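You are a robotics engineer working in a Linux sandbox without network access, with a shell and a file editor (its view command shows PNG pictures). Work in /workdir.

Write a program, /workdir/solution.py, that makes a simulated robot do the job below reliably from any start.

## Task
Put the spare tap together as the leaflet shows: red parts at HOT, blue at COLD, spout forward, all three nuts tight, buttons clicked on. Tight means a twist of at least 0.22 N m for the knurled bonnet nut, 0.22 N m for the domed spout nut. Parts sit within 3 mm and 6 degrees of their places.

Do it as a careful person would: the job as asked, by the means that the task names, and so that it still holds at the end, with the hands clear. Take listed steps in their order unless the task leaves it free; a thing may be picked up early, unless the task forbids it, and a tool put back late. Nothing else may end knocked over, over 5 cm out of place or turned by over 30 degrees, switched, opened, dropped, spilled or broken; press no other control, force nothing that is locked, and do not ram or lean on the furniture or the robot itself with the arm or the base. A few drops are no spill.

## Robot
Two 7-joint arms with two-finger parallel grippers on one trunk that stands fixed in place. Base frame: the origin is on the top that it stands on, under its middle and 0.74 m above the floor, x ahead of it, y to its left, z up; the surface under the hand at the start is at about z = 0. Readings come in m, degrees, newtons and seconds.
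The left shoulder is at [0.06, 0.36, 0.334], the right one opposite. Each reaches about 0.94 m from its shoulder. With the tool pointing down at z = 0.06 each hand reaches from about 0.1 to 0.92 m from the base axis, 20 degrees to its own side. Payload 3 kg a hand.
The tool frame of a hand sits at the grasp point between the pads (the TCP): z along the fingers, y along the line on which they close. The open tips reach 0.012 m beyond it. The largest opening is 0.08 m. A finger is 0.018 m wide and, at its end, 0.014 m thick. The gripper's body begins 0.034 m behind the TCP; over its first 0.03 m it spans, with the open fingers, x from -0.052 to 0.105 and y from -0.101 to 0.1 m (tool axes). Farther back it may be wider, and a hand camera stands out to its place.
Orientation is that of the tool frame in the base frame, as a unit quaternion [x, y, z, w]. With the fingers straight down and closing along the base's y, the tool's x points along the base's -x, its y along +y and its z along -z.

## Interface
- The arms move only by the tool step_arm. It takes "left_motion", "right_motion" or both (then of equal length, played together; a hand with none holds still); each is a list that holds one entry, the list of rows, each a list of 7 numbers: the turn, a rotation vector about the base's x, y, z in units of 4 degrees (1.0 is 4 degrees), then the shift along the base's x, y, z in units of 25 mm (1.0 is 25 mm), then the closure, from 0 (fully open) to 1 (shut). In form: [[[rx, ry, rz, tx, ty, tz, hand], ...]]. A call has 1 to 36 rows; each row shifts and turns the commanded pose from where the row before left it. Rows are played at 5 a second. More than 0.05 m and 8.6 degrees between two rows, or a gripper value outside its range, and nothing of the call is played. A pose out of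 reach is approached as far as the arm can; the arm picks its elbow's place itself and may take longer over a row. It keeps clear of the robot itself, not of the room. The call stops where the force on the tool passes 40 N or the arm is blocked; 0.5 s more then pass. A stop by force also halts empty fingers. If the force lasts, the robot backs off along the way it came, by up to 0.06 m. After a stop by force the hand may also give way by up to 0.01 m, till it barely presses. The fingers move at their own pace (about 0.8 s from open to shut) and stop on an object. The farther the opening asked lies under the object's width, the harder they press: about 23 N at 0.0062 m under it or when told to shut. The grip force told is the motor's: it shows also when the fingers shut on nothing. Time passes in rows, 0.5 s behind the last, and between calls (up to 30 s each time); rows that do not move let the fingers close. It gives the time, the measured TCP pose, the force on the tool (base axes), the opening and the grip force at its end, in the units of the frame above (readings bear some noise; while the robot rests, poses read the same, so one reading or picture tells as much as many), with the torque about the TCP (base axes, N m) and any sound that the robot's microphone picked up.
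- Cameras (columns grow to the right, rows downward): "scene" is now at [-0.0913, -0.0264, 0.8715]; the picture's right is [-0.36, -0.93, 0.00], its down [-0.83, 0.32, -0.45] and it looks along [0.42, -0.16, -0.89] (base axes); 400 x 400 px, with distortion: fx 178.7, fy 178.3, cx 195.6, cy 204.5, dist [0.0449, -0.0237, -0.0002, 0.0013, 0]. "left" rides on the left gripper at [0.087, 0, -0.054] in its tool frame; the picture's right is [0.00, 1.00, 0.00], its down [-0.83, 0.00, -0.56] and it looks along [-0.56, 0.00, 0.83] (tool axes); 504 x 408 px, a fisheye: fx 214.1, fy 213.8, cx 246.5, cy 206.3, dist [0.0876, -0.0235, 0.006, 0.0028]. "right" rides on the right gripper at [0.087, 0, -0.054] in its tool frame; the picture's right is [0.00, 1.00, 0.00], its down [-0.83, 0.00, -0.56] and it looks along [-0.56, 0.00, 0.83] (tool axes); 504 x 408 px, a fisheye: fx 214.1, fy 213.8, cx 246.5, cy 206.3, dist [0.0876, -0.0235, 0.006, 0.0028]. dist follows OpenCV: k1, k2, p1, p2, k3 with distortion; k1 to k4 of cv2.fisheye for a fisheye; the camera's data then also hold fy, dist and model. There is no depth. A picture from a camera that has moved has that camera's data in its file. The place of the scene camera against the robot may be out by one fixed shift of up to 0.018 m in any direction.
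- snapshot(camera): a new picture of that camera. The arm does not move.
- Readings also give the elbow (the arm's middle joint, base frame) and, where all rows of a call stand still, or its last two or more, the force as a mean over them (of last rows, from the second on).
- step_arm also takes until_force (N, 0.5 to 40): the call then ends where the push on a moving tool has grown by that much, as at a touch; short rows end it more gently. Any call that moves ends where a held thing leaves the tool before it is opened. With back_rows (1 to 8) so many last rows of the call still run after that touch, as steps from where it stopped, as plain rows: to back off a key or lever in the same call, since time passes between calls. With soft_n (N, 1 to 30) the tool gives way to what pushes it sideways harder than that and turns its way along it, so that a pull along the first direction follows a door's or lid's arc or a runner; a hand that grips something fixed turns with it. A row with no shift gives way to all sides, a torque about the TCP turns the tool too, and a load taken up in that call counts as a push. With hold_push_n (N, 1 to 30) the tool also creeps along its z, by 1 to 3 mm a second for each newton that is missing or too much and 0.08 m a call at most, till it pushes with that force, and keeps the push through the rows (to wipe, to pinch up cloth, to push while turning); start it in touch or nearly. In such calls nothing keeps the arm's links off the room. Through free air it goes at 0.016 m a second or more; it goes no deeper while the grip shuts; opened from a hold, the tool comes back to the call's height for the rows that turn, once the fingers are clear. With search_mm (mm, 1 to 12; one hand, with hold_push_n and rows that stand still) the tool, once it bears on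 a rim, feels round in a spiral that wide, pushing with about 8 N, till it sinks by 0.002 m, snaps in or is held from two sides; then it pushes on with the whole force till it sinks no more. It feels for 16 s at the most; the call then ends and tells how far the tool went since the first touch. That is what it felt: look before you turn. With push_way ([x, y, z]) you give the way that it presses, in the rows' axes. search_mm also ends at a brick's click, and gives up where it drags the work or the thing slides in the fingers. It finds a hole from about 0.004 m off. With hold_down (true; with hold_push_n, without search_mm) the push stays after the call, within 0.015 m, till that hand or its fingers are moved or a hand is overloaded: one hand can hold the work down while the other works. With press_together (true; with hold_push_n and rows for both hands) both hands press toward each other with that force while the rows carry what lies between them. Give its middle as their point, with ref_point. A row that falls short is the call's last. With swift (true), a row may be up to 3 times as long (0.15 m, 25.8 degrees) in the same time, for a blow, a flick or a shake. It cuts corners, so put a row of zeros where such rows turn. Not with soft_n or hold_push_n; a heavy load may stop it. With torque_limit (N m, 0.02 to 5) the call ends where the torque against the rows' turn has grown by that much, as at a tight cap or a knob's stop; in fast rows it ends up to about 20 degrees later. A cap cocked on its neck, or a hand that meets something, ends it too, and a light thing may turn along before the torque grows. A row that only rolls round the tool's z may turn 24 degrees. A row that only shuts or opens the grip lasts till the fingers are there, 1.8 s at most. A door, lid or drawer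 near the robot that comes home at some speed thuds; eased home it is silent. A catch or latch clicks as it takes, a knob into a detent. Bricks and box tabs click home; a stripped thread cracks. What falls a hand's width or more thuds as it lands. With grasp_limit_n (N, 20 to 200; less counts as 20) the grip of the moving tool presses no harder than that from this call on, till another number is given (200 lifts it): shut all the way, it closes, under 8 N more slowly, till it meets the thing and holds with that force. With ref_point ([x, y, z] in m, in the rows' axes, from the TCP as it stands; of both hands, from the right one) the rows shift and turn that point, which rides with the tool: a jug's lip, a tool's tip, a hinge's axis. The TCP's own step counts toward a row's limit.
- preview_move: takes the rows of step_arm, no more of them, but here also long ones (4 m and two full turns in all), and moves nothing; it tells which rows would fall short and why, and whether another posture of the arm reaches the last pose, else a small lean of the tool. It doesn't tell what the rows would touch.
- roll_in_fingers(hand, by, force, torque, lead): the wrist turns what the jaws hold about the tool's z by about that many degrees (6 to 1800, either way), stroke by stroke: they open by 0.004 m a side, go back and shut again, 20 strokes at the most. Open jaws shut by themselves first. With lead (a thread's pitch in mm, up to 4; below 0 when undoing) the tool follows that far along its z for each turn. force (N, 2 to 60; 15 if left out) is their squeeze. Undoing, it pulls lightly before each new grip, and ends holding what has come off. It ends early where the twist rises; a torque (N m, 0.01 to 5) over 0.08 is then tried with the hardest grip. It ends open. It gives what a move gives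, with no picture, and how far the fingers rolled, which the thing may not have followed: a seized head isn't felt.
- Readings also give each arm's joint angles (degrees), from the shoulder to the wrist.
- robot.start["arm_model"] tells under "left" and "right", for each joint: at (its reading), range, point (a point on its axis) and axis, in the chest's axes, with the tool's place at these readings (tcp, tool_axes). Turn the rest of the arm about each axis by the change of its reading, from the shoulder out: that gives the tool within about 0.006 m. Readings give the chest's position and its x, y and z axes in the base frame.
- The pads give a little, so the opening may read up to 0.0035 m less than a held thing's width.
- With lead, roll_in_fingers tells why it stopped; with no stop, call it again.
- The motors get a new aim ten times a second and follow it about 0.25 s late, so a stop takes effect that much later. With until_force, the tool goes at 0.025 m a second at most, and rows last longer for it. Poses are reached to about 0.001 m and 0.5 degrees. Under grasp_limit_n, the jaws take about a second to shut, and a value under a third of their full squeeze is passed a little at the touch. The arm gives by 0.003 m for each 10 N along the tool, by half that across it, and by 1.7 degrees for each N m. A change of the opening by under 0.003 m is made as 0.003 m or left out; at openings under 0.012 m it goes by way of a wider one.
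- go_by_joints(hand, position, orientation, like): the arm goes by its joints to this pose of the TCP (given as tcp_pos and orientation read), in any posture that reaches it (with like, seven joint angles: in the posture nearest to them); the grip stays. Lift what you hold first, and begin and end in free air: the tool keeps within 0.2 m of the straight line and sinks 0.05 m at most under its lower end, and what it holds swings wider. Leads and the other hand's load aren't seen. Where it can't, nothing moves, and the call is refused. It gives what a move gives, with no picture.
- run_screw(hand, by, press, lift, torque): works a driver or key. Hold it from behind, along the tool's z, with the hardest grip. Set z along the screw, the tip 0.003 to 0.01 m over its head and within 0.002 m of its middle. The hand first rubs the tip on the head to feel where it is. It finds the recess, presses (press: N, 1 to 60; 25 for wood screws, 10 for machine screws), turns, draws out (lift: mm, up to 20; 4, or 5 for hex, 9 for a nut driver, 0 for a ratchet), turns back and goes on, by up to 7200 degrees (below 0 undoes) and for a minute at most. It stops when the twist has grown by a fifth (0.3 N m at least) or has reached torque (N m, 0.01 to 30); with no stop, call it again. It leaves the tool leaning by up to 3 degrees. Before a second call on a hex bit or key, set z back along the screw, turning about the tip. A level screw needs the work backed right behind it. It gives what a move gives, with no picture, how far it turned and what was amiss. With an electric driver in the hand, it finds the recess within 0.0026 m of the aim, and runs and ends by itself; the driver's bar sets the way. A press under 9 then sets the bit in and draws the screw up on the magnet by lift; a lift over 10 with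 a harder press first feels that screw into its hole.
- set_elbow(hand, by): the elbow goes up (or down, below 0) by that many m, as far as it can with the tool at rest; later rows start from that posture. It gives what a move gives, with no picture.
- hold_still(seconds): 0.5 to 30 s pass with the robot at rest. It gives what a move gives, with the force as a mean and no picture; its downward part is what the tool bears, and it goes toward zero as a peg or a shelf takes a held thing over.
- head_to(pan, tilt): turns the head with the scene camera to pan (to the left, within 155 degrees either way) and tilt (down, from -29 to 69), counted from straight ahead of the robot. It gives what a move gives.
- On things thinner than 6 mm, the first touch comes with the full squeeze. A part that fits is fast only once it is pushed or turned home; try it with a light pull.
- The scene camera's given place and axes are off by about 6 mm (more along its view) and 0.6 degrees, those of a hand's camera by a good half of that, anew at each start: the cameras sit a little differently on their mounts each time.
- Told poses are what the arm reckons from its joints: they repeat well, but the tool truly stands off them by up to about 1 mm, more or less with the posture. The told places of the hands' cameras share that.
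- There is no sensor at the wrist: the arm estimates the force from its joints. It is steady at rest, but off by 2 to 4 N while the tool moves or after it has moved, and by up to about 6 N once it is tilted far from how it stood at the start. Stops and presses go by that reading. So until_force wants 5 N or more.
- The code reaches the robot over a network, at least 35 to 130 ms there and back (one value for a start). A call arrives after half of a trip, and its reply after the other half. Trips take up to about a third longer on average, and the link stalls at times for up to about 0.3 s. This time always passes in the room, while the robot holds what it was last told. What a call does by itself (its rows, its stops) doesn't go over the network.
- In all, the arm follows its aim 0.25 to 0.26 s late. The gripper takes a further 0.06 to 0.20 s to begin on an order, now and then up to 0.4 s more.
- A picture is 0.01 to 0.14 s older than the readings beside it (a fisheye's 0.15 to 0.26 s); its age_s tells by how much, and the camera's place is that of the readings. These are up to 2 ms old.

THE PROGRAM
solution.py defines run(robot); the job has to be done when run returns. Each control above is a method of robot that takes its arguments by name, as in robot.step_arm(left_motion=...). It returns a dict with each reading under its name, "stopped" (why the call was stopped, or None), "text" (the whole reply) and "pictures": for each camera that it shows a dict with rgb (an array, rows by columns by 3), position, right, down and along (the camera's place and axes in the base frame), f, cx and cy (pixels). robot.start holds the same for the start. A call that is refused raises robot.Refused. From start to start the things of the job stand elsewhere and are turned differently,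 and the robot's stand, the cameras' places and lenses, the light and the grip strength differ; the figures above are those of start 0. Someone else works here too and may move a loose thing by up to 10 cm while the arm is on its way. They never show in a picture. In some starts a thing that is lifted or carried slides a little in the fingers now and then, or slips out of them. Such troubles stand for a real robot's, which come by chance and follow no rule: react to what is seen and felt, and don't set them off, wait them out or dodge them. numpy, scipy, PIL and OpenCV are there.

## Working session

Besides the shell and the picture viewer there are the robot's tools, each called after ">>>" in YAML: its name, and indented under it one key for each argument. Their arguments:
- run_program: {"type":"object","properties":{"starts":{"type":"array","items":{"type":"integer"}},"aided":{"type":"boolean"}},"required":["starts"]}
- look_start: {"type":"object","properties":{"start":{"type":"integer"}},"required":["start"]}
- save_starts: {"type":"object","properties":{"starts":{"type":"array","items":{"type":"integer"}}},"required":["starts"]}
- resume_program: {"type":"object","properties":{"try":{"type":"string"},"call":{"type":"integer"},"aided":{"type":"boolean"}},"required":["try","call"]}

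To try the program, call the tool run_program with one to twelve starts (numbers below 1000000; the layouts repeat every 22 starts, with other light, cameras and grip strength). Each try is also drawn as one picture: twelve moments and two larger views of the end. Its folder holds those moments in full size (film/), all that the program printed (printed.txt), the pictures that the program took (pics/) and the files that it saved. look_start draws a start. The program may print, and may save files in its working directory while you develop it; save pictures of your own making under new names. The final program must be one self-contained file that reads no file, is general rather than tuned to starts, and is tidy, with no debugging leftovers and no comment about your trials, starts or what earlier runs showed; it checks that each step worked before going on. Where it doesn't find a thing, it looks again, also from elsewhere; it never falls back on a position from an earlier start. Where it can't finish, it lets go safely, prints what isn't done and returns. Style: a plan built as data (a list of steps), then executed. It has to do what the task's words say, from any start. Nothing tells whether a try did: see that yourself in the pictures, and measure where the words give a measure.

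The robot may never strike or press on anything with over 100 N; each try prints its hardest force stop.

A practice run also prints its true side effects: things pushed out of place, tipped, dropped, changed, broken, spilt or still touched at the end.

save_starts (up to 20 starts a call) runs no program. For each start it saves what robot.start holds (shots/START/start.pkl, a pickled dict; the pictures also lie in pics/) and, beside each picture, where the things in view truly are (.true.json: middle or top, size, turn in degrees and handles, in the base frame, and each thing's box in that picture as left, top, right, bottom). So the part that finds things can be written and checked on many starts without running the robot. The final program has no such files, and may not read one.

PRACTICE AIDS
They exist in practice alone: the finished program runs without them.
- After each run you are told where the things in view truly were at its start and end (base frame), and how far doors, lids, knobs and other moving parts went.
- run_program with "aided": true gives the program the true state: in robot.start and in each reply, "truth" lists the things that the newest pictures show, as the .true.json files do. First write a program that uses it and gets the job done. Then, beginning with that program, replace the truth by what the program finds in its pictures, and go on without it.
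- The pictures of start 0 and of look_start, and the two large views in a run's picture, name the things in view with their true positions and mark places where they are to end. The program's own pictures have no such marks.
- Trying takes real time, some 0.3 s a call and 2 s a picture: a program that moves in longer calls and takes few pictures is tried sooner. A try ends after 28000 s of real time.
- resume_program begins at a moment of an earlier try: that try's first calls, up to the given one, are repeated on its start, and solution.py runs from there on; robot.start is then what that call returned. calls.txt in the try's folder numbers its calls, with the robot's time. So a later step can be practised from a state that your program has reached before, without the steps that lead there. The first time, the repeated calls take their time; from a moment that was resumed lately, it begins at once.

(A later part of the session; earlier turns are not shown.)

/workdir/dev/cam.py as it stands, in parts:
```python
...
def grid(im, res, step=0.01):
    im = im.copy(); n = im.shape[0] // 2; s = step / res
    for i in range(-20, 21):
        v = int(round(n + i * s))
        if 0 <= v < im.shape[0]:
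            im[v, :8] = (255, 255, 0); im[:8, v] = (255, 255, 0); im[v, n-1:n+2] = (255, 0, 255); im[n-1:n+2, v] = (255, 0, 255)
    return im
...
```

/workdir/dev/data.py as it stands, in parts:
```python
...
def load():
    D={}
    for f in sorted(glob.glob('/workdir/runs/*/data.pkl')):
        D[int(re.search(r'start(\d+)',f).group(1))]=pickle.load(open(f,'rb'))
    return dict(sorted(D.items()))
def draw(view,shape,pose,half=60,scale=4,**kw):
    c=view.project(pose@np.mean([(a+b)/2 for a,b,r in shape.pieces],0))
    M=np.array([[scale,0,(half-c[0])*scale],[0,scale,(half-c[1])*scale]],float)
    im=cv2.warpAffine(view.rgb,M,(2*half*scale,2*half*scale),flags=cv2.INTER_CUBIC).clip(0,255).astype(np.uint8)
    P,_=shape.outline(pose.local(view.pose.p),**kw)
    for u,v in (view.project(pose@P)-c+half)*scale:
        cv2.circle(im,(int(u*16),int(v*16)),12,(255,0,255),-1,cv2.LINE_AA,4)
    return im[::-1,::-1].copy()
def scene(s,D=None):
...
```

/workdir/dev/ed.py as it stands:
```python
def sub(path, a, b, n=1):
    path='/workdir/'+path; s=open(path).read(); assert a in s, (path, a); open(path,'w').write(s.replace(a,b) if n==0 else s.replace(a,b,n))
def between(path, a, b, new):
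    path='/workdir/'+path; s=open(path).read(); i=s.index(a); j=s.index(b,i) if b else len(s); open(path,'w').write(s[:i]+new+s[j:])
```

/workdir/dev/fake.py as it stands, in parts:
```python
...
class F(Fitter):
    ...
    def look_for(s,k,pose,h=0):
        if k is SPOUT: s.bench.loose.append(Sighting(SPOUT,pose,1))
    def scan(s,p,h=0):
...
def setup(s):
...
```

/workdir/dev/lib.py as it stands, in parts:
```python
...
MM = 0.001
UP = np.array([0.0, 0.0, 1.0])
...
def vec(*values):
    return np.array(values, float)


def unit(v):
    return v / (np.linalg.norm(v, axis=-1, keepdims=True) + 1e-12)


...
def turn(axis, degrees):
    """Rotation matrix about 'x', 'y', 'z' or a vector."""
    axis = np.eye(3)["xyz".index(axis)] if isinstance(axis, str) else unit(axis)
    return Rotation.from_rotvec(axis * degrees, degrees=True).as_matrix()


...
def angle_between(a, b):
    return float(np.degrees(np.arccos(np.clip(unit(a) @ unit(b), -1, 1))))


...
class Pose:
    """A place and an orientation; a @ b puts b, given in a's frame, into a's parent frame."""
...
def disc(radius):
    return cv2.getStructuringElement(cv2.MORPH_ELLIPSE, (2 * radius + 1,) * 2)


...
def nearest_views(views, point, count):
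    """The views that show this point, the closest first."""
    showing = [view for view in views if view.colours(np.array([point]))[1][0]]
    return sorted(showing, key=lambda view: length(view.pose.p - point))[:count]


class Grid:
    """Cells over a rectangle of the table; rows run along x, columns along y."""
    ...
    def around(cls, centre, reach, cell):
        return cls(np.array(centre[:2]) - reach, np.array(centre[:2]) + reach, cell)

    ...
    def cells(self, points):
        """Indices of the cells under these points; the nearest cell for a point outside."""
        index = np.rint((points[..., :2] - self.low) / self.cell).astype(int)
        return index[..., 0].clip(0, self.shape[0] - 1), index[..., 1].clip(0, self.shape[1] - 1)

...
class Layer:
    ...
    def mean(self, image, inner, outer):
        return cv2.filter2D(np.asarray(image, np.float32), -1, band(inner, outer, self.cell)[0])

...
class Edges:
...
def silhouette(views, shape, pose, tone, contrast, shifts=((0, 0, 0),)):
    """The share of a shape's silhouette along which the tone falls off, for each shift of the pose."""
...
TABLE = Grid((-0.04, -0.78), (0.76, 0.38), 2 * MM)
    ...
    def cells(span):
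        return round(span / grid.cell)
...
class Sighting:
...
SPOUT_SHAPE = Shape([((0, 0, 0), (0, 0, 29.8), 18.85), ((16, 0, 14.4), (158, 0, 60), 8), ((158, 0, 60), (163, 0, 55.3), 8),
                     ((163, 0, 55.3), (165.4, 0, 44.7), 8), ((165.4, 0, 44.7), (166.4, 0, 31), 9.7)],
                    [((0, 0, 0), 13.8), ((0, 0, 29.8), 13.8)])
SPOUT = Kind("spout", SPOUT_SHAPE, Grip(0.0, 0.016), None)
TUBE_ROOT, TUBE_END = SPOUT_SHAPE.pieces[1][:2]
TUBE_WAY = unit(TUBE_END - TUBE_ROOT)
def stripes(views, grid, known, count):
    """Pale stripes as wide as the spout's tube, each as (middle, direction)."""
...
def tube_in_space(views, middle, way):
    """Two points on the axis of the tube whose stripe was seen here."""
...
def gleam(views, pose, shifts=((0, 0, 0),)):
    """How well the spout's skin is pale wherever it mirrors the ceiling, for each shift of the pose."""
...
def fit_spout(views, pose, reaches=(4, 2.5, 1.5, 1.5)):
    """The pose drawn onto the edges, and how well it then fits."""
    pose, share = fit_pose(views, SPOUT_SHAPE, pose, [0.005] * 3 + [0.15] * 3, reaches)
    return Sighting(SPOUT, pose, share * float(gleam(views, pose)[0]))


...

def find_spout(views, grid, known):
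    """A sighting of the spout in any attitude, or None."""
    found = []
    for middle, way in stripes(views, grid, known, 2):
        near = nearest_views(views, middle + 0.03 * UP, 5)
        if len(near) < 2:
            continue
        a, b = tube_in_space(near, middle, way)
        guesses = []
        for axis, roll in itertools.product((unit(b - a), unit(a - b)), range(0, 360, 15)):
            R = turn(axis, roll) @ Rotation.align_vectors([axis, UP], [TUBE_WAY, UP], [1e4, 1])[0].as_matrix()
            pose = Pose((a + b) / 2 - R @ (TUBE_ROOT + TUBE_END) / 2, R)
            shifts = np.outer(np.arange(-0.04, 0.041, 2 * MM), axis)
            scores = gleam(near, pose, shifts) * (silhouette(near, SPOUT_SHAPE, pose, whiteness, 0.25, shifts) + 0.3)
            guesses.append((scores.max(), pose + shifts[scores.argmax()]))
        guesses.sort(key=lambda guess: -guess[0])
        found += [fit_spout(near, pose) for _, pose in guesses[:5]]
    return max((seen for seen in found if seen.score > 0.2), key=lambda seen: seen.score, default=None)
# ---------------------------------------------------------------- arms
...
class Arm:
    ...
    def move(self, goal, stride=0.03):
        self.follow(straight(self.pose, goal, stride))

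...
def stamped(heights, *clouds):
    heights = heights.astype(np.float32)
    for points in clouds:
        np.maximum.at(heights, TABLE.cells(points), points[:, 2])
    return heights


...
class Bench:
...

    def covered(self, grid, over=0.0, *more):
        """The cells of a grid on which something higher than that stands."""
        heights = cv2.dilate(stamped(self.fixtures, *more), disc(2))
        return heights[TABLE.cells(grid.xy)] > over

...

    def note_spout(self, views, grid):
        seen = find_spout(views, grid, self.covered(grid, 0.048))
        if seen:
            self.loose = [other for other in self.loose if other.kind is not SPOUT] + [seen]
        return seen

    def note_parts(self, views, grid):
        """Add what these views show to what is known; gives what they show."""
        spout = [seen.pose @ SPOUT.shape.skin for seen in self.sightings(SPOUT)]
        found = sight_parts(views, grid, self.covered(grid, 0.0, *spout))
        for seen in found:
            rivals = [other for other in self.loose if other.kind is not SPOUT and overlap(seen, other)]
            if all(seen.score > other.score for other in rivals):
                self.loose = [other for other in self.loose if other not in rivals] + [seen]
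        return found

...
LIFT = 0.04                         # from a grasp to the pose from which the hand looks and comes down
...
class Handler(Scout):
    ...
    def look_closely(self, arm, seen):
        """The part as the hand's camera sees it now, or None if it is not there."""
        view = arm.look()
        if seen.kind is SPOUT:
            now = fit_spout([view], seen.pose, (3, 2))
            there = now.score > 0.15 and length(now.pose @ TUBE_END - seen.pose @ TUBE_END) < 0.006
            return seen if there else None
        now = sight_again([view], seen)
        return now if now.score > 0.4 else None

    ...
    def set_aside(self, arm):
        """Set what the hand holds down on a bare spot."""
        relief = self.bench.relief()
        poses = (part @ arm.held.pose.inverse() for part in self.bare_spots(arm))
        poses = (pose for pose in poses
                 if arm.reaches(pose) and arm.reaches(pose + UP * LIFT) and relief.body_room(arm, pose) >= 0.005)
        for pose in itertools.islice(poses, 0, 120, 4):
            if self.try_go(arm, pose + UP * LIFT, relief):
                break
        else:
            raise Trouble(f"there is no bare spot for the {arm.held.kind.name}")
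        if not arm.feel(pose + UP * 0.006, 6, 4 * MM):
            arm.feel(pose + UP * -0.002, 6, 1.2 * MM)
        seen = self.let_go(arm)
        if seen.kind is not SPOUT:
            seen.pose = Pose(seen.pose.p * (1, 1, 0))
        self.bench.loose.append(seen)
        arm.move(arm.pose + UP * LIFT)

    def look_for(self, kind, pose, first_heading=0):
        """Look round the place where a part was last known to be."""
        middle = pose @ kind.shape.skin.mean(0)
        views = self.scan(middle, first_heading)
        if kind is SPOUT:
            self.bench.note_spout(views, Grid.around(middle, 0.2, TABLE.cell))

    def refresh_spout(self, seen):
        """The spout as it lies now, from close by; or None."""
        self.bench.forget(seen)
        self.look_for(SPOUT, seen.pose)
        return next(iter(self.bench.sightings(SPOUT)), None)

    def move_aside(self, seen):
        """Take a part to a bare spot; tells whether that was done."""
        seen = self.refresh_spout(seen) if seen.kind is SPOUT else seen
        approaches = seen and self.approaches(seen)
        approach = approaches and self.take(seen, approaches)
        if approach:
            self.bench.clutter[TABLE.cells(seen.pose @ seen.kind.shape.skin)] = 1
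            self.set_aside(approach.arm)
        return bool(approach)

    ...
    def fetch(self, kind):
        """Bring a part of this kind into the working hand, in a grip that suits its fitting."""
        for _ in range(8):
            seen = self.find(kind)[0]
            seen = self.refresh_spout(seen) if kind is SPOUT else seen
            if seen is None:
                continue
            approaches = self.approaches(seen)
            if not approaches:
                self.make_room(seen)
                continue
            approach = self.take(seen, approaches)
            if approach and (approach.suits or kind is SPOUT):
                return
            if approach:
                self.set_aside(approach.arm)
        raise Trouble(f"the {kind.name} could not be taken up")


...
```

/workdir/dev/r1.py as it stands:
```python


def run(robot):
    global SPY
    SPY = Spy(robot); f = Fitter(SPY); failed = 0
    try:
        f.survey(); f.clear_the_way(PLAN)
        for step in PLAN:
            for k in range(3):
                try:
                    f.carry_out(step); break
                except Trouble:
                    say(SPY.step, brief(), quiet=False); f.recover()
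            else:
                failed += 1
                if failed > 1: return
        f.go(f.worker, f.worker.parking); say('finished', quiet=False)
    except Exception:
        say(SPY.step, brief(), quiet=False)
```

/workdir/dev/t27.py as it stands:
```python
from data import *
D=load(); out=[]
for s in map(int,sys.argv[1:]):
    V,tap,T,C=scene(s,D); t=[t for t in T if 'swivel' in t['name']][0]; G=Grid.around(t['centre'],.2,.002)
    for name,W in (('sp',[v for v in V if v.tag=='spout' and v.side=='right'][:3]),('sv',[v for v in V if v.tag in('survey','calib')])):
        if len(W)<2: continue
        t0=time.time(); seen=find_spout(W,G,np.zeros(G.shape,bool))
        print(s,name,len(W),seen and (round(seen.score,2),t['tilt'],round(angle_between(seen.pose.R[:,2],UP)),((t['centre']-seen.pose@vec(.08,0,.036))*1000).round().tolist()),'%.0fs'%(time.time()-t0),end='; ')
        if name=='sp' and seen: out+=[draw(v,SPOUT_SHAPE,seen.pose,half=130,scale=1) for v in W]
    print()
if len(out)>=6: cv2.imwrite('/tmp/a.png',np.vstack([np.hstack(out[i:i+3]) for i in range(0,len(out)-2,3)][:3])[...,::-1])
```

View /tmp/a.png

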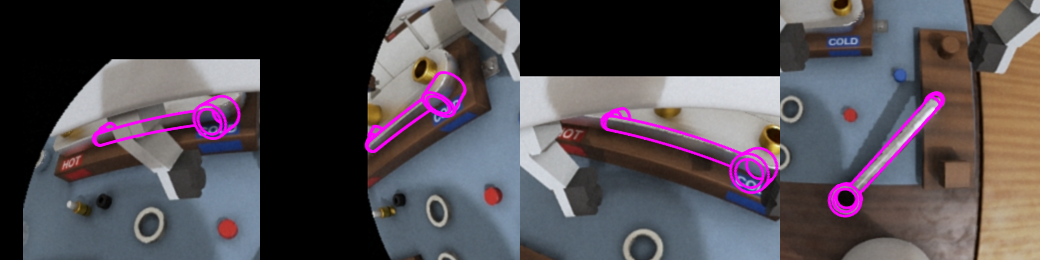

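```bash
cd /workdir/dev; cat > t29.py <<'E'
from fake import *
import lib
D=load(); s=7
V,tap,T,C=scene(s,D); t=[t for t in T if 'swivel' in t['name']][0]; G=Grid.around(t['centre'],.2,.002); f=setup(s); print(t)
out=[]
for name,W in (('sp',[v for v in V if v.tag=='spout' and v.side=='right'][:3]),('sv',[v for v in V if v.tag in('survey','calib')])):
    for m,w in stripes(W,G,f.bench.covered(G,.048),2):
        near=nearest_views(W,m+.03*UP,5); print(name,m,w,len(near),[x*1000 for x in tube_in_space(near,m,w)] if len(near)>1 else '', [v.pose.p for v in near])
    seen=find_spout(W,G,f.bench.covered(G,.048)); print(seen and (seen.score,angle_between(seen.pose.R[:,2],UP),(t['centre']-seen.pose@vec(.08,0,.036))*1000))
    if seen: out+=[draw(v,SPOUT_SHAPE,seen.pose,half=130,scale=1) for v in nearest_views(W,vec(*t['centre']),4)]
if out: cv2.imwrite('/tmp/a.png',np.hstack(out[:4])[...,::-1])
E
python t29.py
```

```text
{'name': 'swivel spout', 'centre': [0.253, -0.364, 0.03], 'size': [0.038, 0.198, 0.072], 'yaw': 48.0, 'tilt': 5, 'foot_top_z': [-0.014, 0.075]}
sp [ 0.29 -0.4   0.  ] [-0.74  0.67  0.  ] 3 [array([ 320.73, -426.77,   48.  ]), array([ 262.28, -372.12,   42.  ])] [array([ 0.25, -0.36,  0.2 ]), array([ 0.28, -0.45,  0.2 ]), array([ 0.28, -0.27,  0.2 ])]
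sp [ 0.21 -0.47  0.  ] [1. 0. 0.] 3 [array([ 165. , -476.5,   51. ]), array([ 245. , -476.5,   51. ])] [array([ 0.28, -0.45,  0.2 ]), array([ 0.25, -0.36,  0.2 ]), array([ 0.28, -0.27,  0.2 ])]
None
sv [ 0.29 -0.4   0.  ] [-0.67  0.74  0.  ] 5 [array([ 317.99, -425.72,   48.  ]), array([ 260.01, -370.28,   39.  ])] [array([ 0.26, -0.36,  0.29]), array([ 0.46, -0.28,  0.24]), array([ 0.48, -0.28,  0.24]), array([ 0.46, -0.36,  0.29]), array([ 0.42, -0.54,  0.29])]
sv [ 0.44 -0.43  0.  ] [0. 1. 0.] 5 [array([ 444.5, -474. ,    6. ]), array([ 444.5, -394. ,    6. ])] [array([ 0.46, -0.36,  0.29]), array([ 0.42, -0.54,  0.29]), array([ 0.36, -0.25,  0.24]), array([ 0.36, -0.24,  0.24]), array([ 0.26, -0.36,  0.29])]
None
```

```bash
cd /workdir; PYTHONPATH=dev python - <<'E'
from ed import *
sub('src/e_spout.py',"share * float(gleam(views, pose)[0]))","float(share * gleam(views, pose)[0] * silhouette(views, SPOUT_SHAPE, pose, whiteness, 0.25)[0]))")
sub('src/e_spout.py',"np.arange(-0.04, 0.041, 2 * MM), axis)","np.arange(-0.06, 0.061, 2.5 * MM), axis)")
sub('src/e_spout.py',"stripes(views, grid, known, 2):","stripes(views, grid, known, 4):")
sub('src/e_spout.py','''        found += [fit_spout(near, pose) for _, pose in guesses[:5]]
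    return max((seen for seen in found if seen.score > 0.2), key''','''        found += [fit_spout(near, pose, (6, 4, 2.5, 1.5, 1.5)) for _, pose in guesses[:6]]
        if max(seen.score for seen in found) > 0.17:
            break
    return max((seen for seen in found if seen.score > 0.1), key''')
sub('src/j_handle.py',"now.score > 0.15 and","now.score > 0.07 and")
sub('dev/t27.py',"seen=find_spout(W,G,np.zeros(G.shape,bool))","seen=find_spout(W,G,setup(s).bench.covered(G,.048))")
sub('dev/t27.py',"from data import *","from fake import *")
E
dev/build.sh dev/lib.py; cd dev; python t27.py 4 17 7 1 3 8 10 11 13; python fake.py 11 | cut -c1-900; cd ..; dev/build.sh solution.py dev/log.py dev/r1.py
```

```text
4 sp 3 (0.2, 5, 6, [-0.0, 1.0, -0.0]) 9s; 4 sv 20 (0.24, 5, 6, [-1.0, 1.0, 0.0]) 6s; 
17 sp 3 (0.16, 18, 156, [-209.0, -110.0, 34.0]) 6s; 17 sv 20 (0.31, 18, 18, [1.0, -0.0, 0.0]) 3s; 
7 sp 3 None 11s; 7 sv 20 (0.24, 5, 5, [2.0, 2.0, -1.0]) 17s; 
1 sp 3 (0.23, 61, 65, [-1.0, -0.0, 1.0]) 4s; 1 sv 20 (0.24, 61, 63, [-0.0, 1.0, 0.0]) 6s; 
3 sp 3 (0.2, 17, 16, [-0.0, -1.0, -1.0]) 6s; 3 sv 20 (0.21, 17, 17, [-0.0, -1.0, -1.0]) 5s; 
8 sp 3 (0.2, 61, 67, [0.0, 1.0, -1.0]) 4s; 8 sv 20 (0.23, 61, 61, [1.0, 1.0, -0.0]) 7s; 
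10 sp 3 (0.22, 108, 107, [1.0, -1.0, -0.0]) 5s; 10 sv 20 (0.3, 108, 107, [1.0, -1.0, -1.0]) 18s; 
11 sp 3 (0.32, 168, 168, [1.0, -1.0, 2.0]) 4s; 11 sv 20 (0.29, 168, 168, [3.0, -1.0, 2.0]) 6s; 
13 sp 3 (0.1, 13, 8, [-2.0, -13.0, 8.0]) 14s; 13 sv 20 (0.24, 13, 14, [-1.0, -0.0, 2.0]) 6s; 
START 11: cleared 11s
r seat 307 -245 L10 c1;|r seat 434 -148 L0 c0;|r cartridge 156 -242 L40 c11;r cartridge 344 -172 L0 c0;|r cartridge 131 -188 L30 c6;|r nut 202 -82 L0 c0;|r nut 278 -148 L0 c0;|r knob 536 -97 L0 c0;|r knob 342 -373 L0 c3;|r button 270 -495 L15 c6;| scan [True, True, True] scan [True, True, True]r spout 326 -537 L13 c10; scan [True, True, True]TROUBLE 'V0' object has no attribute 'colours'|r diverter 392 -225 L0 c1;|r ring 362 -511 L15 c1;|r spout 320 -30 L7 c9; pass 190 115 11 pass 100 40 -89 pass 190 115 101 pass 100 40 1|r ring 189 -463 L40 c12;r ring 360 -140 L0 c0;|r nut 425 12 L0 c0;|
```

```bash
cd /workdir; PYTHONPATH=dev python - <<'E'
from ed import *
between('src/e_spout.py','def find_spout(',None,'''def spout_guesses(views, middle, way):
    """Poses of a spout whose tube shows as this stripe, the likeliest first."""
    a, b = tube_in_space(views, middle, way)
    guesses = []
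    for axis, roll in itertools.product((unit(b - a), unit(a - b)), range(0, 360, 15)):
        R = turn(axis, roll) @ Rotation.align_vectors([axis, UP], [TUBE_WAY, UP], [1e4, 1])[0].as_matrix()
        pose = Pose((a + b) / 2 - R @ (TUBE_ROOT + TUBE_END) / 2, R)
        shifts = np.outer(np.arange(-0.06, 0.061, 2.5 * MM), axis)
        scores = gleam(views, pose, shifts) * (silhouette(views, SPOUT_SHAPE, pose, whiteness, 0.25, shifts) + 0.3)
        guesses.append((scores.max(), pose + shifts[scores.argmax()]))
    return [pose for _, pose in sorted(guesses, key=lambda guess: -guess[0])]


def find_spout(views, grid, ground, last=None):
    """A sighting of the spout in any attitude, or None; ground holds the heights of what it may lie on."""
    def fits(near, poses):
        for pose in poses:
            seen = fit_spout(near, pose, (6, 4, 2.5, 1.5, 1.5))
            skin = seen.pose @ SPOUT_SHAPE.skin
            if seen.score > 0.1 and np.mean(skin[:, 2] < ground[TABLE.cells(skin)] - 0.008) < 0.05:
                yield seen
    found = list(fits(views, [last] if last else []))
    for middle, way in stripes(views, grid, cv2.dilate(ground, disc(2))[TABLE.cells(grid.xy)] > 0.048, 4):
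        near = nearest_views(views, middle + 0.03 * UP, 5)
        if len(near) > 1 and all(seen.score < 0.17 for seen in found):
            found += fits(near, spout_guesses(near, middle, way)[:6])
    return max(found, key=lambda seen: seen.score, default=None)


''')
sub('src/h_bench.py','''    def note_spout(self, views, grid):
        seen = find_spout(views, grid, self.covered(grid, 0.048))''','''    def note_spout(self, views, grid, last=None):
        seen = find_spout(views, grid, self.fixtures, last)''')
sub('src/h_bench.py','''    def covered(self, grid, over=0.0, *more):
        """The cells of a grid on which something higher than that stands."""
        heights = cv2.dilate(stamped(self.fixtures, *more), disc(2))
        return heights[TABLE.cells(grid.xy)] > over''','''    def covered(self, grid, *more):
        """The cells of a grid that fixed things, and these clouds of points, cover."""
        return cv2.dilate(stamped(self.fixtures, *more), disc(2))[TABLE.cells(grid.xy)] > 0''')
sub('src/h_bench.py',"self.covered(grid, 0.0, *spout)","self.covered(grid, *spout)")
sub('src/j_handle.py',"self.bench.note_spout(views, Grid.around(middle, 0.2, TABLE.cell))","self.bench.note_spout(views, Grid.around(middle, 0.2, TABLE.cell), pose)")
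between('src/j_handle.py','    def refresh_spout(','    def move_aside(','')
sub('src/j_handle.py','''        seen = self.refresh_spout(seen) if seen.kind is SPOUT else seen
        approaches = seen and self.approaches(seen)
''','''        approaches = self.approaches(seen)
''')
sub('src/j_handle.py','''            seen = self.refresh_spout(seen) if kind is SPOUT else seen
            if seen is None:
                continue
''','')
sub('src/j_handle.py','''        arm.move(arm.pose + UP * LIFT)

''','''        arm.move(arm.pose + UP * LIFT)
        if seen.kind is SPOUT:
            self.look_for(SPOUT, seen.pose)

''')
sub('dev/t27.py',"setup(s).bench.covered(G,.048)","setup(s).bench.fixtures")
sub('dev/fake.py',"        if k is SPOUT: s.bench.loose.append(Sighting(SPOUT,pose,1))","        pass")
E
dev/build.sh dev/lib.py; cd dev; python t27.py 17 13 7; cd ..; dev/build.sh solution.py dev/log.py dev/r1.py
```

```text
17 sp 3 (0.11, 18, 19, [0.0, -0.0, -4.0]) 9s; 17 sv 20 (0.31, 18, 18, [1.0, -0.0, 0.0]) 7s; 
13 sp 3 None 10s; 13 sv 20 (0.24, 13, 14, [-1.0, -0.0, 2.0]) 6s; 
7 sp 3 None 12s; 7 sv 20 (0.24, 5, 5, [2.0, 2.0, -1.0]) 18s; 
```

>>> run_program:
  starts: [2,3,4,5,6,7]
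  aided: true

```text
start 2: the program ran to its end; ended at 805 s after 516 calls; force stops 0; side effects: none; picture: runs/034_start2/film.png
truly, at the start (base frame, m): rubber valve seat middle [0.435, 0.089, 0.006], turned 179.0 degrees; red cartridge middle [0.428, 0.002, 0.03], turned 25.0 degrees; acrylic knob middle [0.152, -0.006, 0.016], turned 55.0 degrees; rubber valve seat middle [0.331, 0.191, 0.006], turned 13.0 degrees; blue cartridge middle [0.174, -0.07, 0.03], turned -30.0 degrees; acrylic knob middle [0.608, 0.101, 0.016], turned -24.0 degrees; spray diverter middle [0.255, -0.301, 0.017], turned 78.0 degrees; nylon bearing ring middle [0.324, -0.172, 0.004], turned -116.0 degrees; nylon bearing ring middle [0.171, -0.305, 0.004], turned 154.0 degrees; swivel spout middle [0.276, -0.472, 0.026], turned 175.0 degrees; knurled bonnet nut middle [0.319, 0.134, 0.008], turned -137.0 degrees; red index button middle [0.344, -0.233, 0.005], turned 114.0 degrees; knurled bonnet nut middle [0.328, 0.059, 0.008], turned 29.0 degrees; blue index button middle [0.352, -0.346, 0.005], turned -154.0 degrees; domed spout nut middle [0.446, 0.154, 0.013], turned -159.0 degrees; tap leaflet middle [0.604, -0.191, 0.133], turned -95.0 degrees
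truly, at the end (base frame, m): acrylic knob middle [0.44, -0.098, 0.086], turned -3.0 degrees; blue cartridge middle [0.44, -0.302, 0.078], turned -70.0 degrees; acrylic knob middle [0.608, 0.101, 0.016], turned -24.0 degrees; nylon bearing ring middle [0.441, -0.2, 0.054], turned -147.0 degrees; nylon bearing ring middle [0.171, -0.305, 0.004], turned 154.0 degrees; swivel spout middle [0.359, -0.201, 0.091], turned -89.0 degrees; knurled bonnet nut middle [0.44, -0.098, 0.062], turned -41.0 degrees; red index button middle [0.44, -0.098, 0.107], turned 75.0 degrees; knurled bonnet nut middle [0.44, -0.302, 0.06], turned 48.0 degrees; blue index button middle [0.44, -0.302, 0.107], turned -164.0 degrees; domed spout nut middle [0.446, 0.154, 0.013], turned -159.0 degrees; can opener shell middle [0.31, 0.558, 0.054], turned -90.0 degrees; iron foot weight middle [0.45, 0.55, 0.016], turned 0.0 degrees; spout rest middle [0.322, -0.439, 0.023], turned -83.0 degrees
[322 505s] 7 Trouble: the hand has no room at the knob @ carry_out:1838 > fetch:1631 > make_room:1623
[323 517s] 7 Trouble: the hand has no room at the knob @ carry_out:1838 > fetch:1631 > make_room:1623
[323 517s] 7 Trouble: the hand has no room at the knob @ carry_out:1838 > fetch:1631 > make_room:1623
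[500 792s] 13 Trouble: no arm finds a way to the bearing ring @ carry_out:1838 > fetch:1633 > take:1491
[508 792s] 13 Trouble: no arm finds a way to the bearing ring @ carry_out:1838 > fetch:1633 > take:1491
[516 792s] 13 Trouble: no arm finds a way to the bearing ring @ carry_out:1838 > fetch:1633 > take:1491

start 3: the program ran to its end; ended at 1209 s after 784 calls; force stops 0; side effects: canner switch was pushed out of place; picture: runs/034_start3/film.png
truly, at the start (base frame, m): rubber valve seat middle [0.145, -0.204, 0.006], turned 130.0 degrees; red cartridge middle [0.533, 0.041, 0.03], turned 92.0 degrees; acrylic knob middle [0.261, 0.09, 0.016], turned 122.0 degrees; rubber valve seat middle [0.495, -0.181, 0.006], turned -117.0 degrees; blue cartridge middle [0.154, -0.146, 0.03], turned 101.0 degrees; acrylic knob middle [0.318, 0.194, 0.016], turned -153.0 degrees; spray diverter middle [0.382, -0.217, 0.017], turned 11.0 degrees; nylon bearing ring middle [0.21, -0.293, 0.004], turned -109.0 degrees; nylon bearing ring middle [0.274, -0.192, 0.004], turned 124.0 degrees; swivel spout middle [0.32, -0.458, 0.033], turned 43.0 degrees; knurled bonnet nut middle [0.329, -0.012, 0.008], turned -72.0 degrees; red index button middle [0.344, -0.201, 0.005], turned 70.0 degrees; knurled bonnet nut middle [0.403, 0.134, 0.008], turned -163.0 degrees; blue index button middle [0.345, -0.27, 0.005], turned 30.0 degrees; domed spout nut middle [0.371, 0.067, 0.013], turned -111.0 degrees; tap leaflet middle [0.625, -0.207, 0.133], turned -89.0 degrees
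truly, at the end (base frame, m): acrylic knob middle [0.44, -0.302, 0.086], turned 65.0 degrees; acrylic knob middle [0.44, -0.098, 0.086], turned 177.0 degrees; nylon bearing ring middle [0.44, -0.2, 0.054], turned -35.0 degrees; nylon bearing ring middle [0.462, -0.139, 0.054], turned -26.0 degrees; swivel spout middle [0.355, -0.197, 0.071], turned -93.0 degrees; knurled bonnet nut middle [0.44, -0.302, 0.061], turned 111.0 degrees; knurled bonnet nut middle [0.44, -0.098, 0.06], turned -151.0 degrees; blue index button middle [0.44, -0.302, 0.107], turned 40.0 degrees; domed spout nut middle [0.371, 0.067, 0.013], turned -111.0 degrees; motor rotor middle [0.31, 0.757, 0.046], turned -90.0 degrees; can opener shell middle [0.31, 0.558, 0.054], turned -90.0 degrees; shaft holder middle [0.31, 0.805, 0.01], turned -90.0 degrees; large drive gear middle [0.395, 0.76, 0.009], turned -90.0 degrees; iron foot weight middle [0.45, 0.55, 0.016], turned 0.0 degrees; spout rest middle [0.273, -0.414, 0.023], turned -89.0 degrees
[219 365s] 1 Trouble: the right arm was stopped: it fell short of its way @ carry_out:1838 > fetch:1633 > take:1488 > try_go:1248 > follow:1046
[258 431s] 1 Trouble: the hand met something over the rubber seat @ carry_out:1838 > fetch:1633 > take:1503
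[269 447s] 1 Trouble: the rubber seat is not between the fingers as it should be @ carry_out:1838 > fetch:1633 > take:1505 > close_on:1516 > check_grip:1521
[625 977s] 13 Trouble: the right arm was stopped: stopped in row 3 (right hand): the held thing left the tool; the commanded pose is now the measured one @ carry_out:1840 > lower:1772 > move:1051 > follow:1046
[710 1094s] 13 Trouble: no bearing ring is to be seen @ carry_out:1838 > fetch:1628 > find:1611
[784 1209s] 13 Trouble: no bearing ring is to be seen @ carry_out:1838 > fetch:1628 > find:1611

start 4: the program ran to its end; ended at 1135 s after 732 calls; force stops 1, the hardest at 40 N; side effects: none; picture: runs/034_start4/film.png
truly, at the start (base frame, m): rubber valve seat middle [0.394, 0.085, 0.006], turned 125.0 degrees; red cartridge middle [0.441, 0.133, 0.03], turned 166.0 degrees; acrylic knob middle [0.357, 0.016, 0.016], turned 153.0 degrees; blue cartridge middle [0.441, 0.246, 0.03], turned -59.0 degrees; acrylic knob middle [0.092, 0.022, 0.016], turned 121.0 degrees; spray diverter middle [0.449, 0.043, 0.017], turned -118.0 degrees; nylon bearing ring middle [0.173, -0.15, 0.004], turned -20.0 degrees; nylon bearing ring middle [0.333, -0.123, 0.004], turned -70.0 degrees; swivel spout middle [0.318, -0.424, 0.045], turned -114.0 degrees; knurled bonnet nut middle [0.175, 0.035, 0.008], turned -161.0 degrees; red index button middle [0.314, -0.174, 0.005], turned 18.0 degrees; knurled bonnet nut middle [0.33, 0.122, 0.008], turned 10.0 degrees; blue index button middle [0.204, -0.206, 0.005], turned 54.0 degrees; domed spout nut middle [0.563, 0.109, 0.013], turned 54.0 degrees; tap leaflet middle [0.613, -0.174, 0.133], turned -89.0 degrees; spout rest middle [0.334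, -0.389, 0.023], turned -81.0 degrees
truly, at the end (base frame, m): rubber valve seat middle [0.441, -0.048, 0.042], turned 122.0 degrees; red cartridge middle [0.44, -0.048, 0.078], turned 128.0 degrees; acrylic knob middle [0.441, -0.252, 0.086], turned 113.0 degrees; blue cartridge middle [0.44, -0.252, 0.078], turned -75.0 degrees; acrylic knob middle [0.44, -0.048, 0.086], turned 91.0 degrees; spray diverter middle [0.439, -0.15, 0.097], turned -151.0 degrees; nylon bearing ring middle [0.44, -0.15, 0.062], turned -40.0 degrees; nylon bearing ring middle [0.44, -0.15, 0.054], turned -112.0 degrees; swivel spout middle [0.365, -0.521, 0.024], turned 91.0 degrees; knurled bonnet nut middle [0.44, -0.048, 0.06], turned -179.0 degrees; red index button middle [0.44, -0.048, 0.107], turned 38.0 degrees; knurled bonnet nut middle [0.44, -0.252, 0.06], turned 40.0 degrees; blue index button middle [0.44, -0.252, 0.107], turned 24.0 degrees; domed spout nut middle [0.44, -0.15, 0.109], turned -151.0 degrees; can opener shell middle [0.31, 0.608, 0.054], turned -90.0 degrees; iron foot weight middle [0.45, 0.6, 0.016], turned 0.0 degrees
[480 716s] 11 Trouble: the bearing ring at the post does not go in @ carry_out:1840 > lower:1779
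[534 803s] 12 Trouble: the spout at the post does not go in @ carry_out:1840 > lower:1779
[580 869s] 12 Trouble: the spout at the post does not go in @ carry_out:1840 > lower:1779
[624 950s] 12 Trouble: the spout at the post does not go in @ carry_out:1840 > lower:1779
[732 1135s] finished

start 5: the program ran to its end; ended at 1140 s after 720 calls; force stops 1, the hardest at 40 N; side effects: none; picture: runs/034_start5/film.png
truly, at the start (base frame, m): rubber valve seat middle [0.304, 0.069, 0.006], turned 167.0 degrees; red cartridge middle [0.237, 0.111, 0.03], turned 160.0 degrees; acrylic knob middle [0.077, -0.165, 0.016], turned 84.0 degrees; rubber valve seat middle [0.296, -0.01, 0.006], turned 4.0 degrees; blue cartridge middle [0.399, 0.13, 0.03], turned -3.0 degrees; acrylic knob middle [0.288, -0.071, 0.016], turned -149.0 degrees; nylon bearing ring middle [0.156, -0.152, 0.004], turned 76.0 degrees; nylon bearing ring middle [0.198, -0.262, 0.004], turned 11.0 degrees; swivel spout middle [0.256, -0.348, 0.029], turned 179.0 degrees; knurled bonnet nut middle [0.136, 0.112, 0.008], turned 93.0 degrees; red index button middle [0.245, -0.143, 0.005], turned -40.0 degrees; knurled bonnet nut middle [0.343, 0.249, 0.008], turned -145.0 degrees; blue index button middle [0.314, -0.218, 0.005], turned 23.0 degrees; domed spout nut middle [0.368, 0.069, 0.013], turned -62.0 degrees; tap leaflet middle [0.565, -0.152, 0.133], turned -94.0 degrees; can opener leaflet middle [0.579, 0.44, 0.133], turned -90.0 degrees
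truly, at the end (base frame, m): acrylic knob middle [0.39, -0.047, 0.086], turned 67.0 degrees; acrylic knob middle [0.389, -0.252, 0.088], turned 143.0 degrees; nylon bearing ring middle [0.391, -0.15, 0.093], turned 0.0 degrees; swivel spout middle [0.309, -0.151, 0.091], turned -89.0 degrees; knurled bonnet nut middle [0.39, -0.048, 0.061], turned -120.0 degrees; knurled bonnet nut middle [0.39, -0.252, 0.064], turned 31.0 degrees; domed spout nut middle [0.39, -0.15, 0.112], turned 76.0 degrees; iron foot weight middle [0.4, 0.6, 0.016], turned 0.0 degrees; pump leaflet middle [0.579, -0.728, 0.133], turned -90.0 degrees; percolator leaflet middle [0.579, -0.952, 0.523], turned -90.0 degrees
[319 503s] 7 Trouble: the right arm was stopped: stopped in row 5 (right hand): the held thing left the tool; the commanded pose is now the measured one @ carry_out:1838 > fetch:1633 > take:1507 > move:1051 > follow:1046
[592 931s] 13 Trouble: the left arm was stopped: stopped in row 5 (left hand): the held thing left the tool; the commanded pose is now the measured one @ carry_out:1838 > fetch:1633 > take:1507 > move:1051 > follow:1046
[720 1140s] finished

start 6: the program ran to its end; ended at 1155 s after 756 calls; force stops 0; side effects: none; picture: runs/034_start6/film.png
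truly, at the start (base frame, m): rubber valve seat middle [0.506, -0.08, 0.006], turned -101.0 degrees; red cartridge middle [0.161, -0.214, 0.03], turned -163.0 degrees; acrylic knob middle [0.347, 0.212, 0.016], turned 40.0 degrees; rubber valve seat middle [0.302, -0.172, 0.006], turned -9.0 degrees; blue cartridge middle [0.337, -0.049, 0.03], turned -144.0 degrees; acrylic knob middle [0.602, 0.123, 0.016], turned 82.0 degrees; nylon bearing ring middle [0.259, -0.224, 0.004], turned -29.0 degrees; nylon bearing ring middle [0.254, -0.297, 0.004], turned -51.0 degrees; swivel spout middle [0.326, -0.43, 0.026], turned -180.0 degrees; knurled bonnet nut middle [0.355, 0.132, 0.008], turned 103.0 degrees; red index button middle [0.392, -0.314, 0.005], turned -96.0 degrees; knurled bonnet nut middle [0.394, 0.067, 0.008], turned 166.0 degrees; blue index button middle [0.346, -0.315, 0.005], turned -95.0 degrees; domed spout nut middle [0.458, 0.076, 0.013], turned -43.0 degrees; tap leaflet middle [0.629, -0.15, 0.133], turned -90.0 degrees; spout rest middle [0.344, -0.395, 0.023], turned -89.0 degrees
truly, at the end (base frame, m): rubber valve seat middle [0.506, -0.08, 0.006], turned -101.0 degrees; acrylic knob middle [0.44, -0.047, 0.086], turned -19.0 degrees; rubber valve seat middle [0.44, -0.047, 0.042], turned 11.0 degrees; blue cartridge middle [0.44, -0.252, 0.078], turned -152.0 degrees; acrylic knob middle [0.602, 0.123, 0.016], turned 82.0 degrees; nylon bearing ring middle [0.259, -0.224, 0.004], turned -29.0 degrees; nylon bearing ring middle [0.254, -0.297, 0.004], turned -51.0 degrees; swivel spout middle [0.326, -0.43, 0.026], turned -180.0 degrees; knurled bonnet nut middle [0.44, -0.252, 0.06], turned -169.0 degrees; red index button middle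 [0.392, -0.314, 0.005], turned -96.0 degrees; knurled bonnet nut middle [0.44, -0.048, 0.062], turned 76.0 degrees; blue index button middle [0.346, -0.315, 0.005], turned -95.0 degrees; domed spout nut middle [0.458, 0.076, 0.013], turned -43.0 degrees; can opener shell middle [0.31, 0.608, 0.054], turned -90.0 degrees; iron foot weight middle [0.45, 0.6, 0.016], turned 0.0 degrees; large drive gear middle [0.395, 0.81, 0.009], turned -90.0 degrees
[252 392s] 1 Trouble: the rubber seat could not be taken up @ carry_out:1838 > fetch:1638
[386 592s] 1 Trouble: the rubber seat could not be taken up @ carry_out:1838 > fetch:1638
[521 792s] 1 Trouble: the rubber seat could not be taken up @ carry_out:1838 > fetch:1638
[584 876s] 3 Trouble: the blue cartridge at COLD does not go in @ carry_out:1840 > lower:1779
[756 1155s] 7 Trouble: no arm finds a way to the knob @ carry_out:1838 > fetch:1633 > take:1491
[756 1155s] 7 Trouble: no arm finds a way to the knob @ carry_out:1838 > fetch:1633 > take:1491
[756 1155s] 7 Trouble: no arm finds a way to the knob @ carry_out:1838 > fetch:1633 > take:1491

start 7: the program ran to its end; ended at 1035 s after 664 calls; force stops 0; side effects: none; picture: runs/034_start7/film.png
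truly, at the start (base frame, m): rubber valve seat middle [0.283, 0.109, 0.006], turned 93.0 degrees; red cartridge middle [0.11, -0.142, 0.03], turned 47.0 degrees; acrylic knob middle [0.321, 0.18, 0.016], turned 14.0 degrees; rubber valve seat middle [0.347, -0.151, 0.006], turned 78.0 degrees; blue cartridge middle [0.215, 0.059, 0.03], turned -149.0 degrees; acrylic knob middle [0.322, 0.055, 0.016], turned 109.0 degrees; spray diverter middle [0.34, -0.118, 0.017], turned 91.0 degrees; nylon bearing ring middle [0.244, -0.206, 0.004], turned 109.0 degrees; nylon bearing ring middle [0.312, -0.224, 0.004], turned 94.0 degrees; swivel spout middle [0.253, -0.364, 0.03], turned 48.0 degrees; knurled bonnet nut middle [0.144, 0.095, 0.008], turned -17.0 degrees; red index button middle [0.303, -0.311, 0.005], turned -55.0 degrees; knurled bonnet nut middle [0.447, 0.031, 0.008], turned -125.0 degrees; blue index button middle [0.359, -0.379, 0.005], turned -126.0 degrees; domed spout nut middle [0.458, 0.115, 0.013], turned 27.0 degrees; tap leaflet middle [0.609, -0.153, 0.133], turned -93.0 degrees
truly, at the end (base frame, m): rubber valve seat middle [0.439, -0.098, 0.042], turned 86.0 degrees; acrylic knob middle [0.44, -0.098, 0.086], turned -6.0 degrees; rubber valve seat middle [0.44, -0.302, 0.042], turned 123.0 degrees; blue cartridge middle [0.44, -0.301, 0.078], turned 148.0 degrees; acrylic knob middle [0.441, -0.301, 0.086], turned 59.0 degrees; spray diverter middle [0.44, -0.2, 0.097], turned 88.0 degrees; nylon bearing ring middle [0.44, -0.2, 0.062], turned 177.0 degrees; nylon bearing ring middle [0.44, -0.2, 0.054], turned 24.0 degrees; swivel spout middle [0.358, 0.012, 0.024], turned -28.0 degrees; knurled bonnet nut middle [0.44, -0.098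, 0.06], turned 82.0 degrees; red index button middle [0.44, -0.098, 0.107], turned -25.0 degrees; knurled bonnet nut middle [0.44, -0.302, 0.061], turned -180.0 degrees; blue index button middle [0.44, -0.301, 0.107], turned -136.0 degrees; domed spout nut middle [0.44, -0.2, 0.109], turned 58.0 degrees; can opener shell middle [0.31, 0.558, 0.054], turned -90.0 degrees; large drive gear middle [0.395, 0.76, 0.009], turned -90.0 degrees
[488 745s] 12 Trouble: the hand met something over the spout @ carry_out:1838 > fetch:1633 > take:1503
[508 769s] 12 Trouble: the other hand has no room on the spout @ carry_out:1839 > bring_over:1742 > hand_over:1728
[567 875s] 12 Trouble: the spout at the post does not go in @ carry_out:1840 > lower:1779
[664 1035s] finished
```

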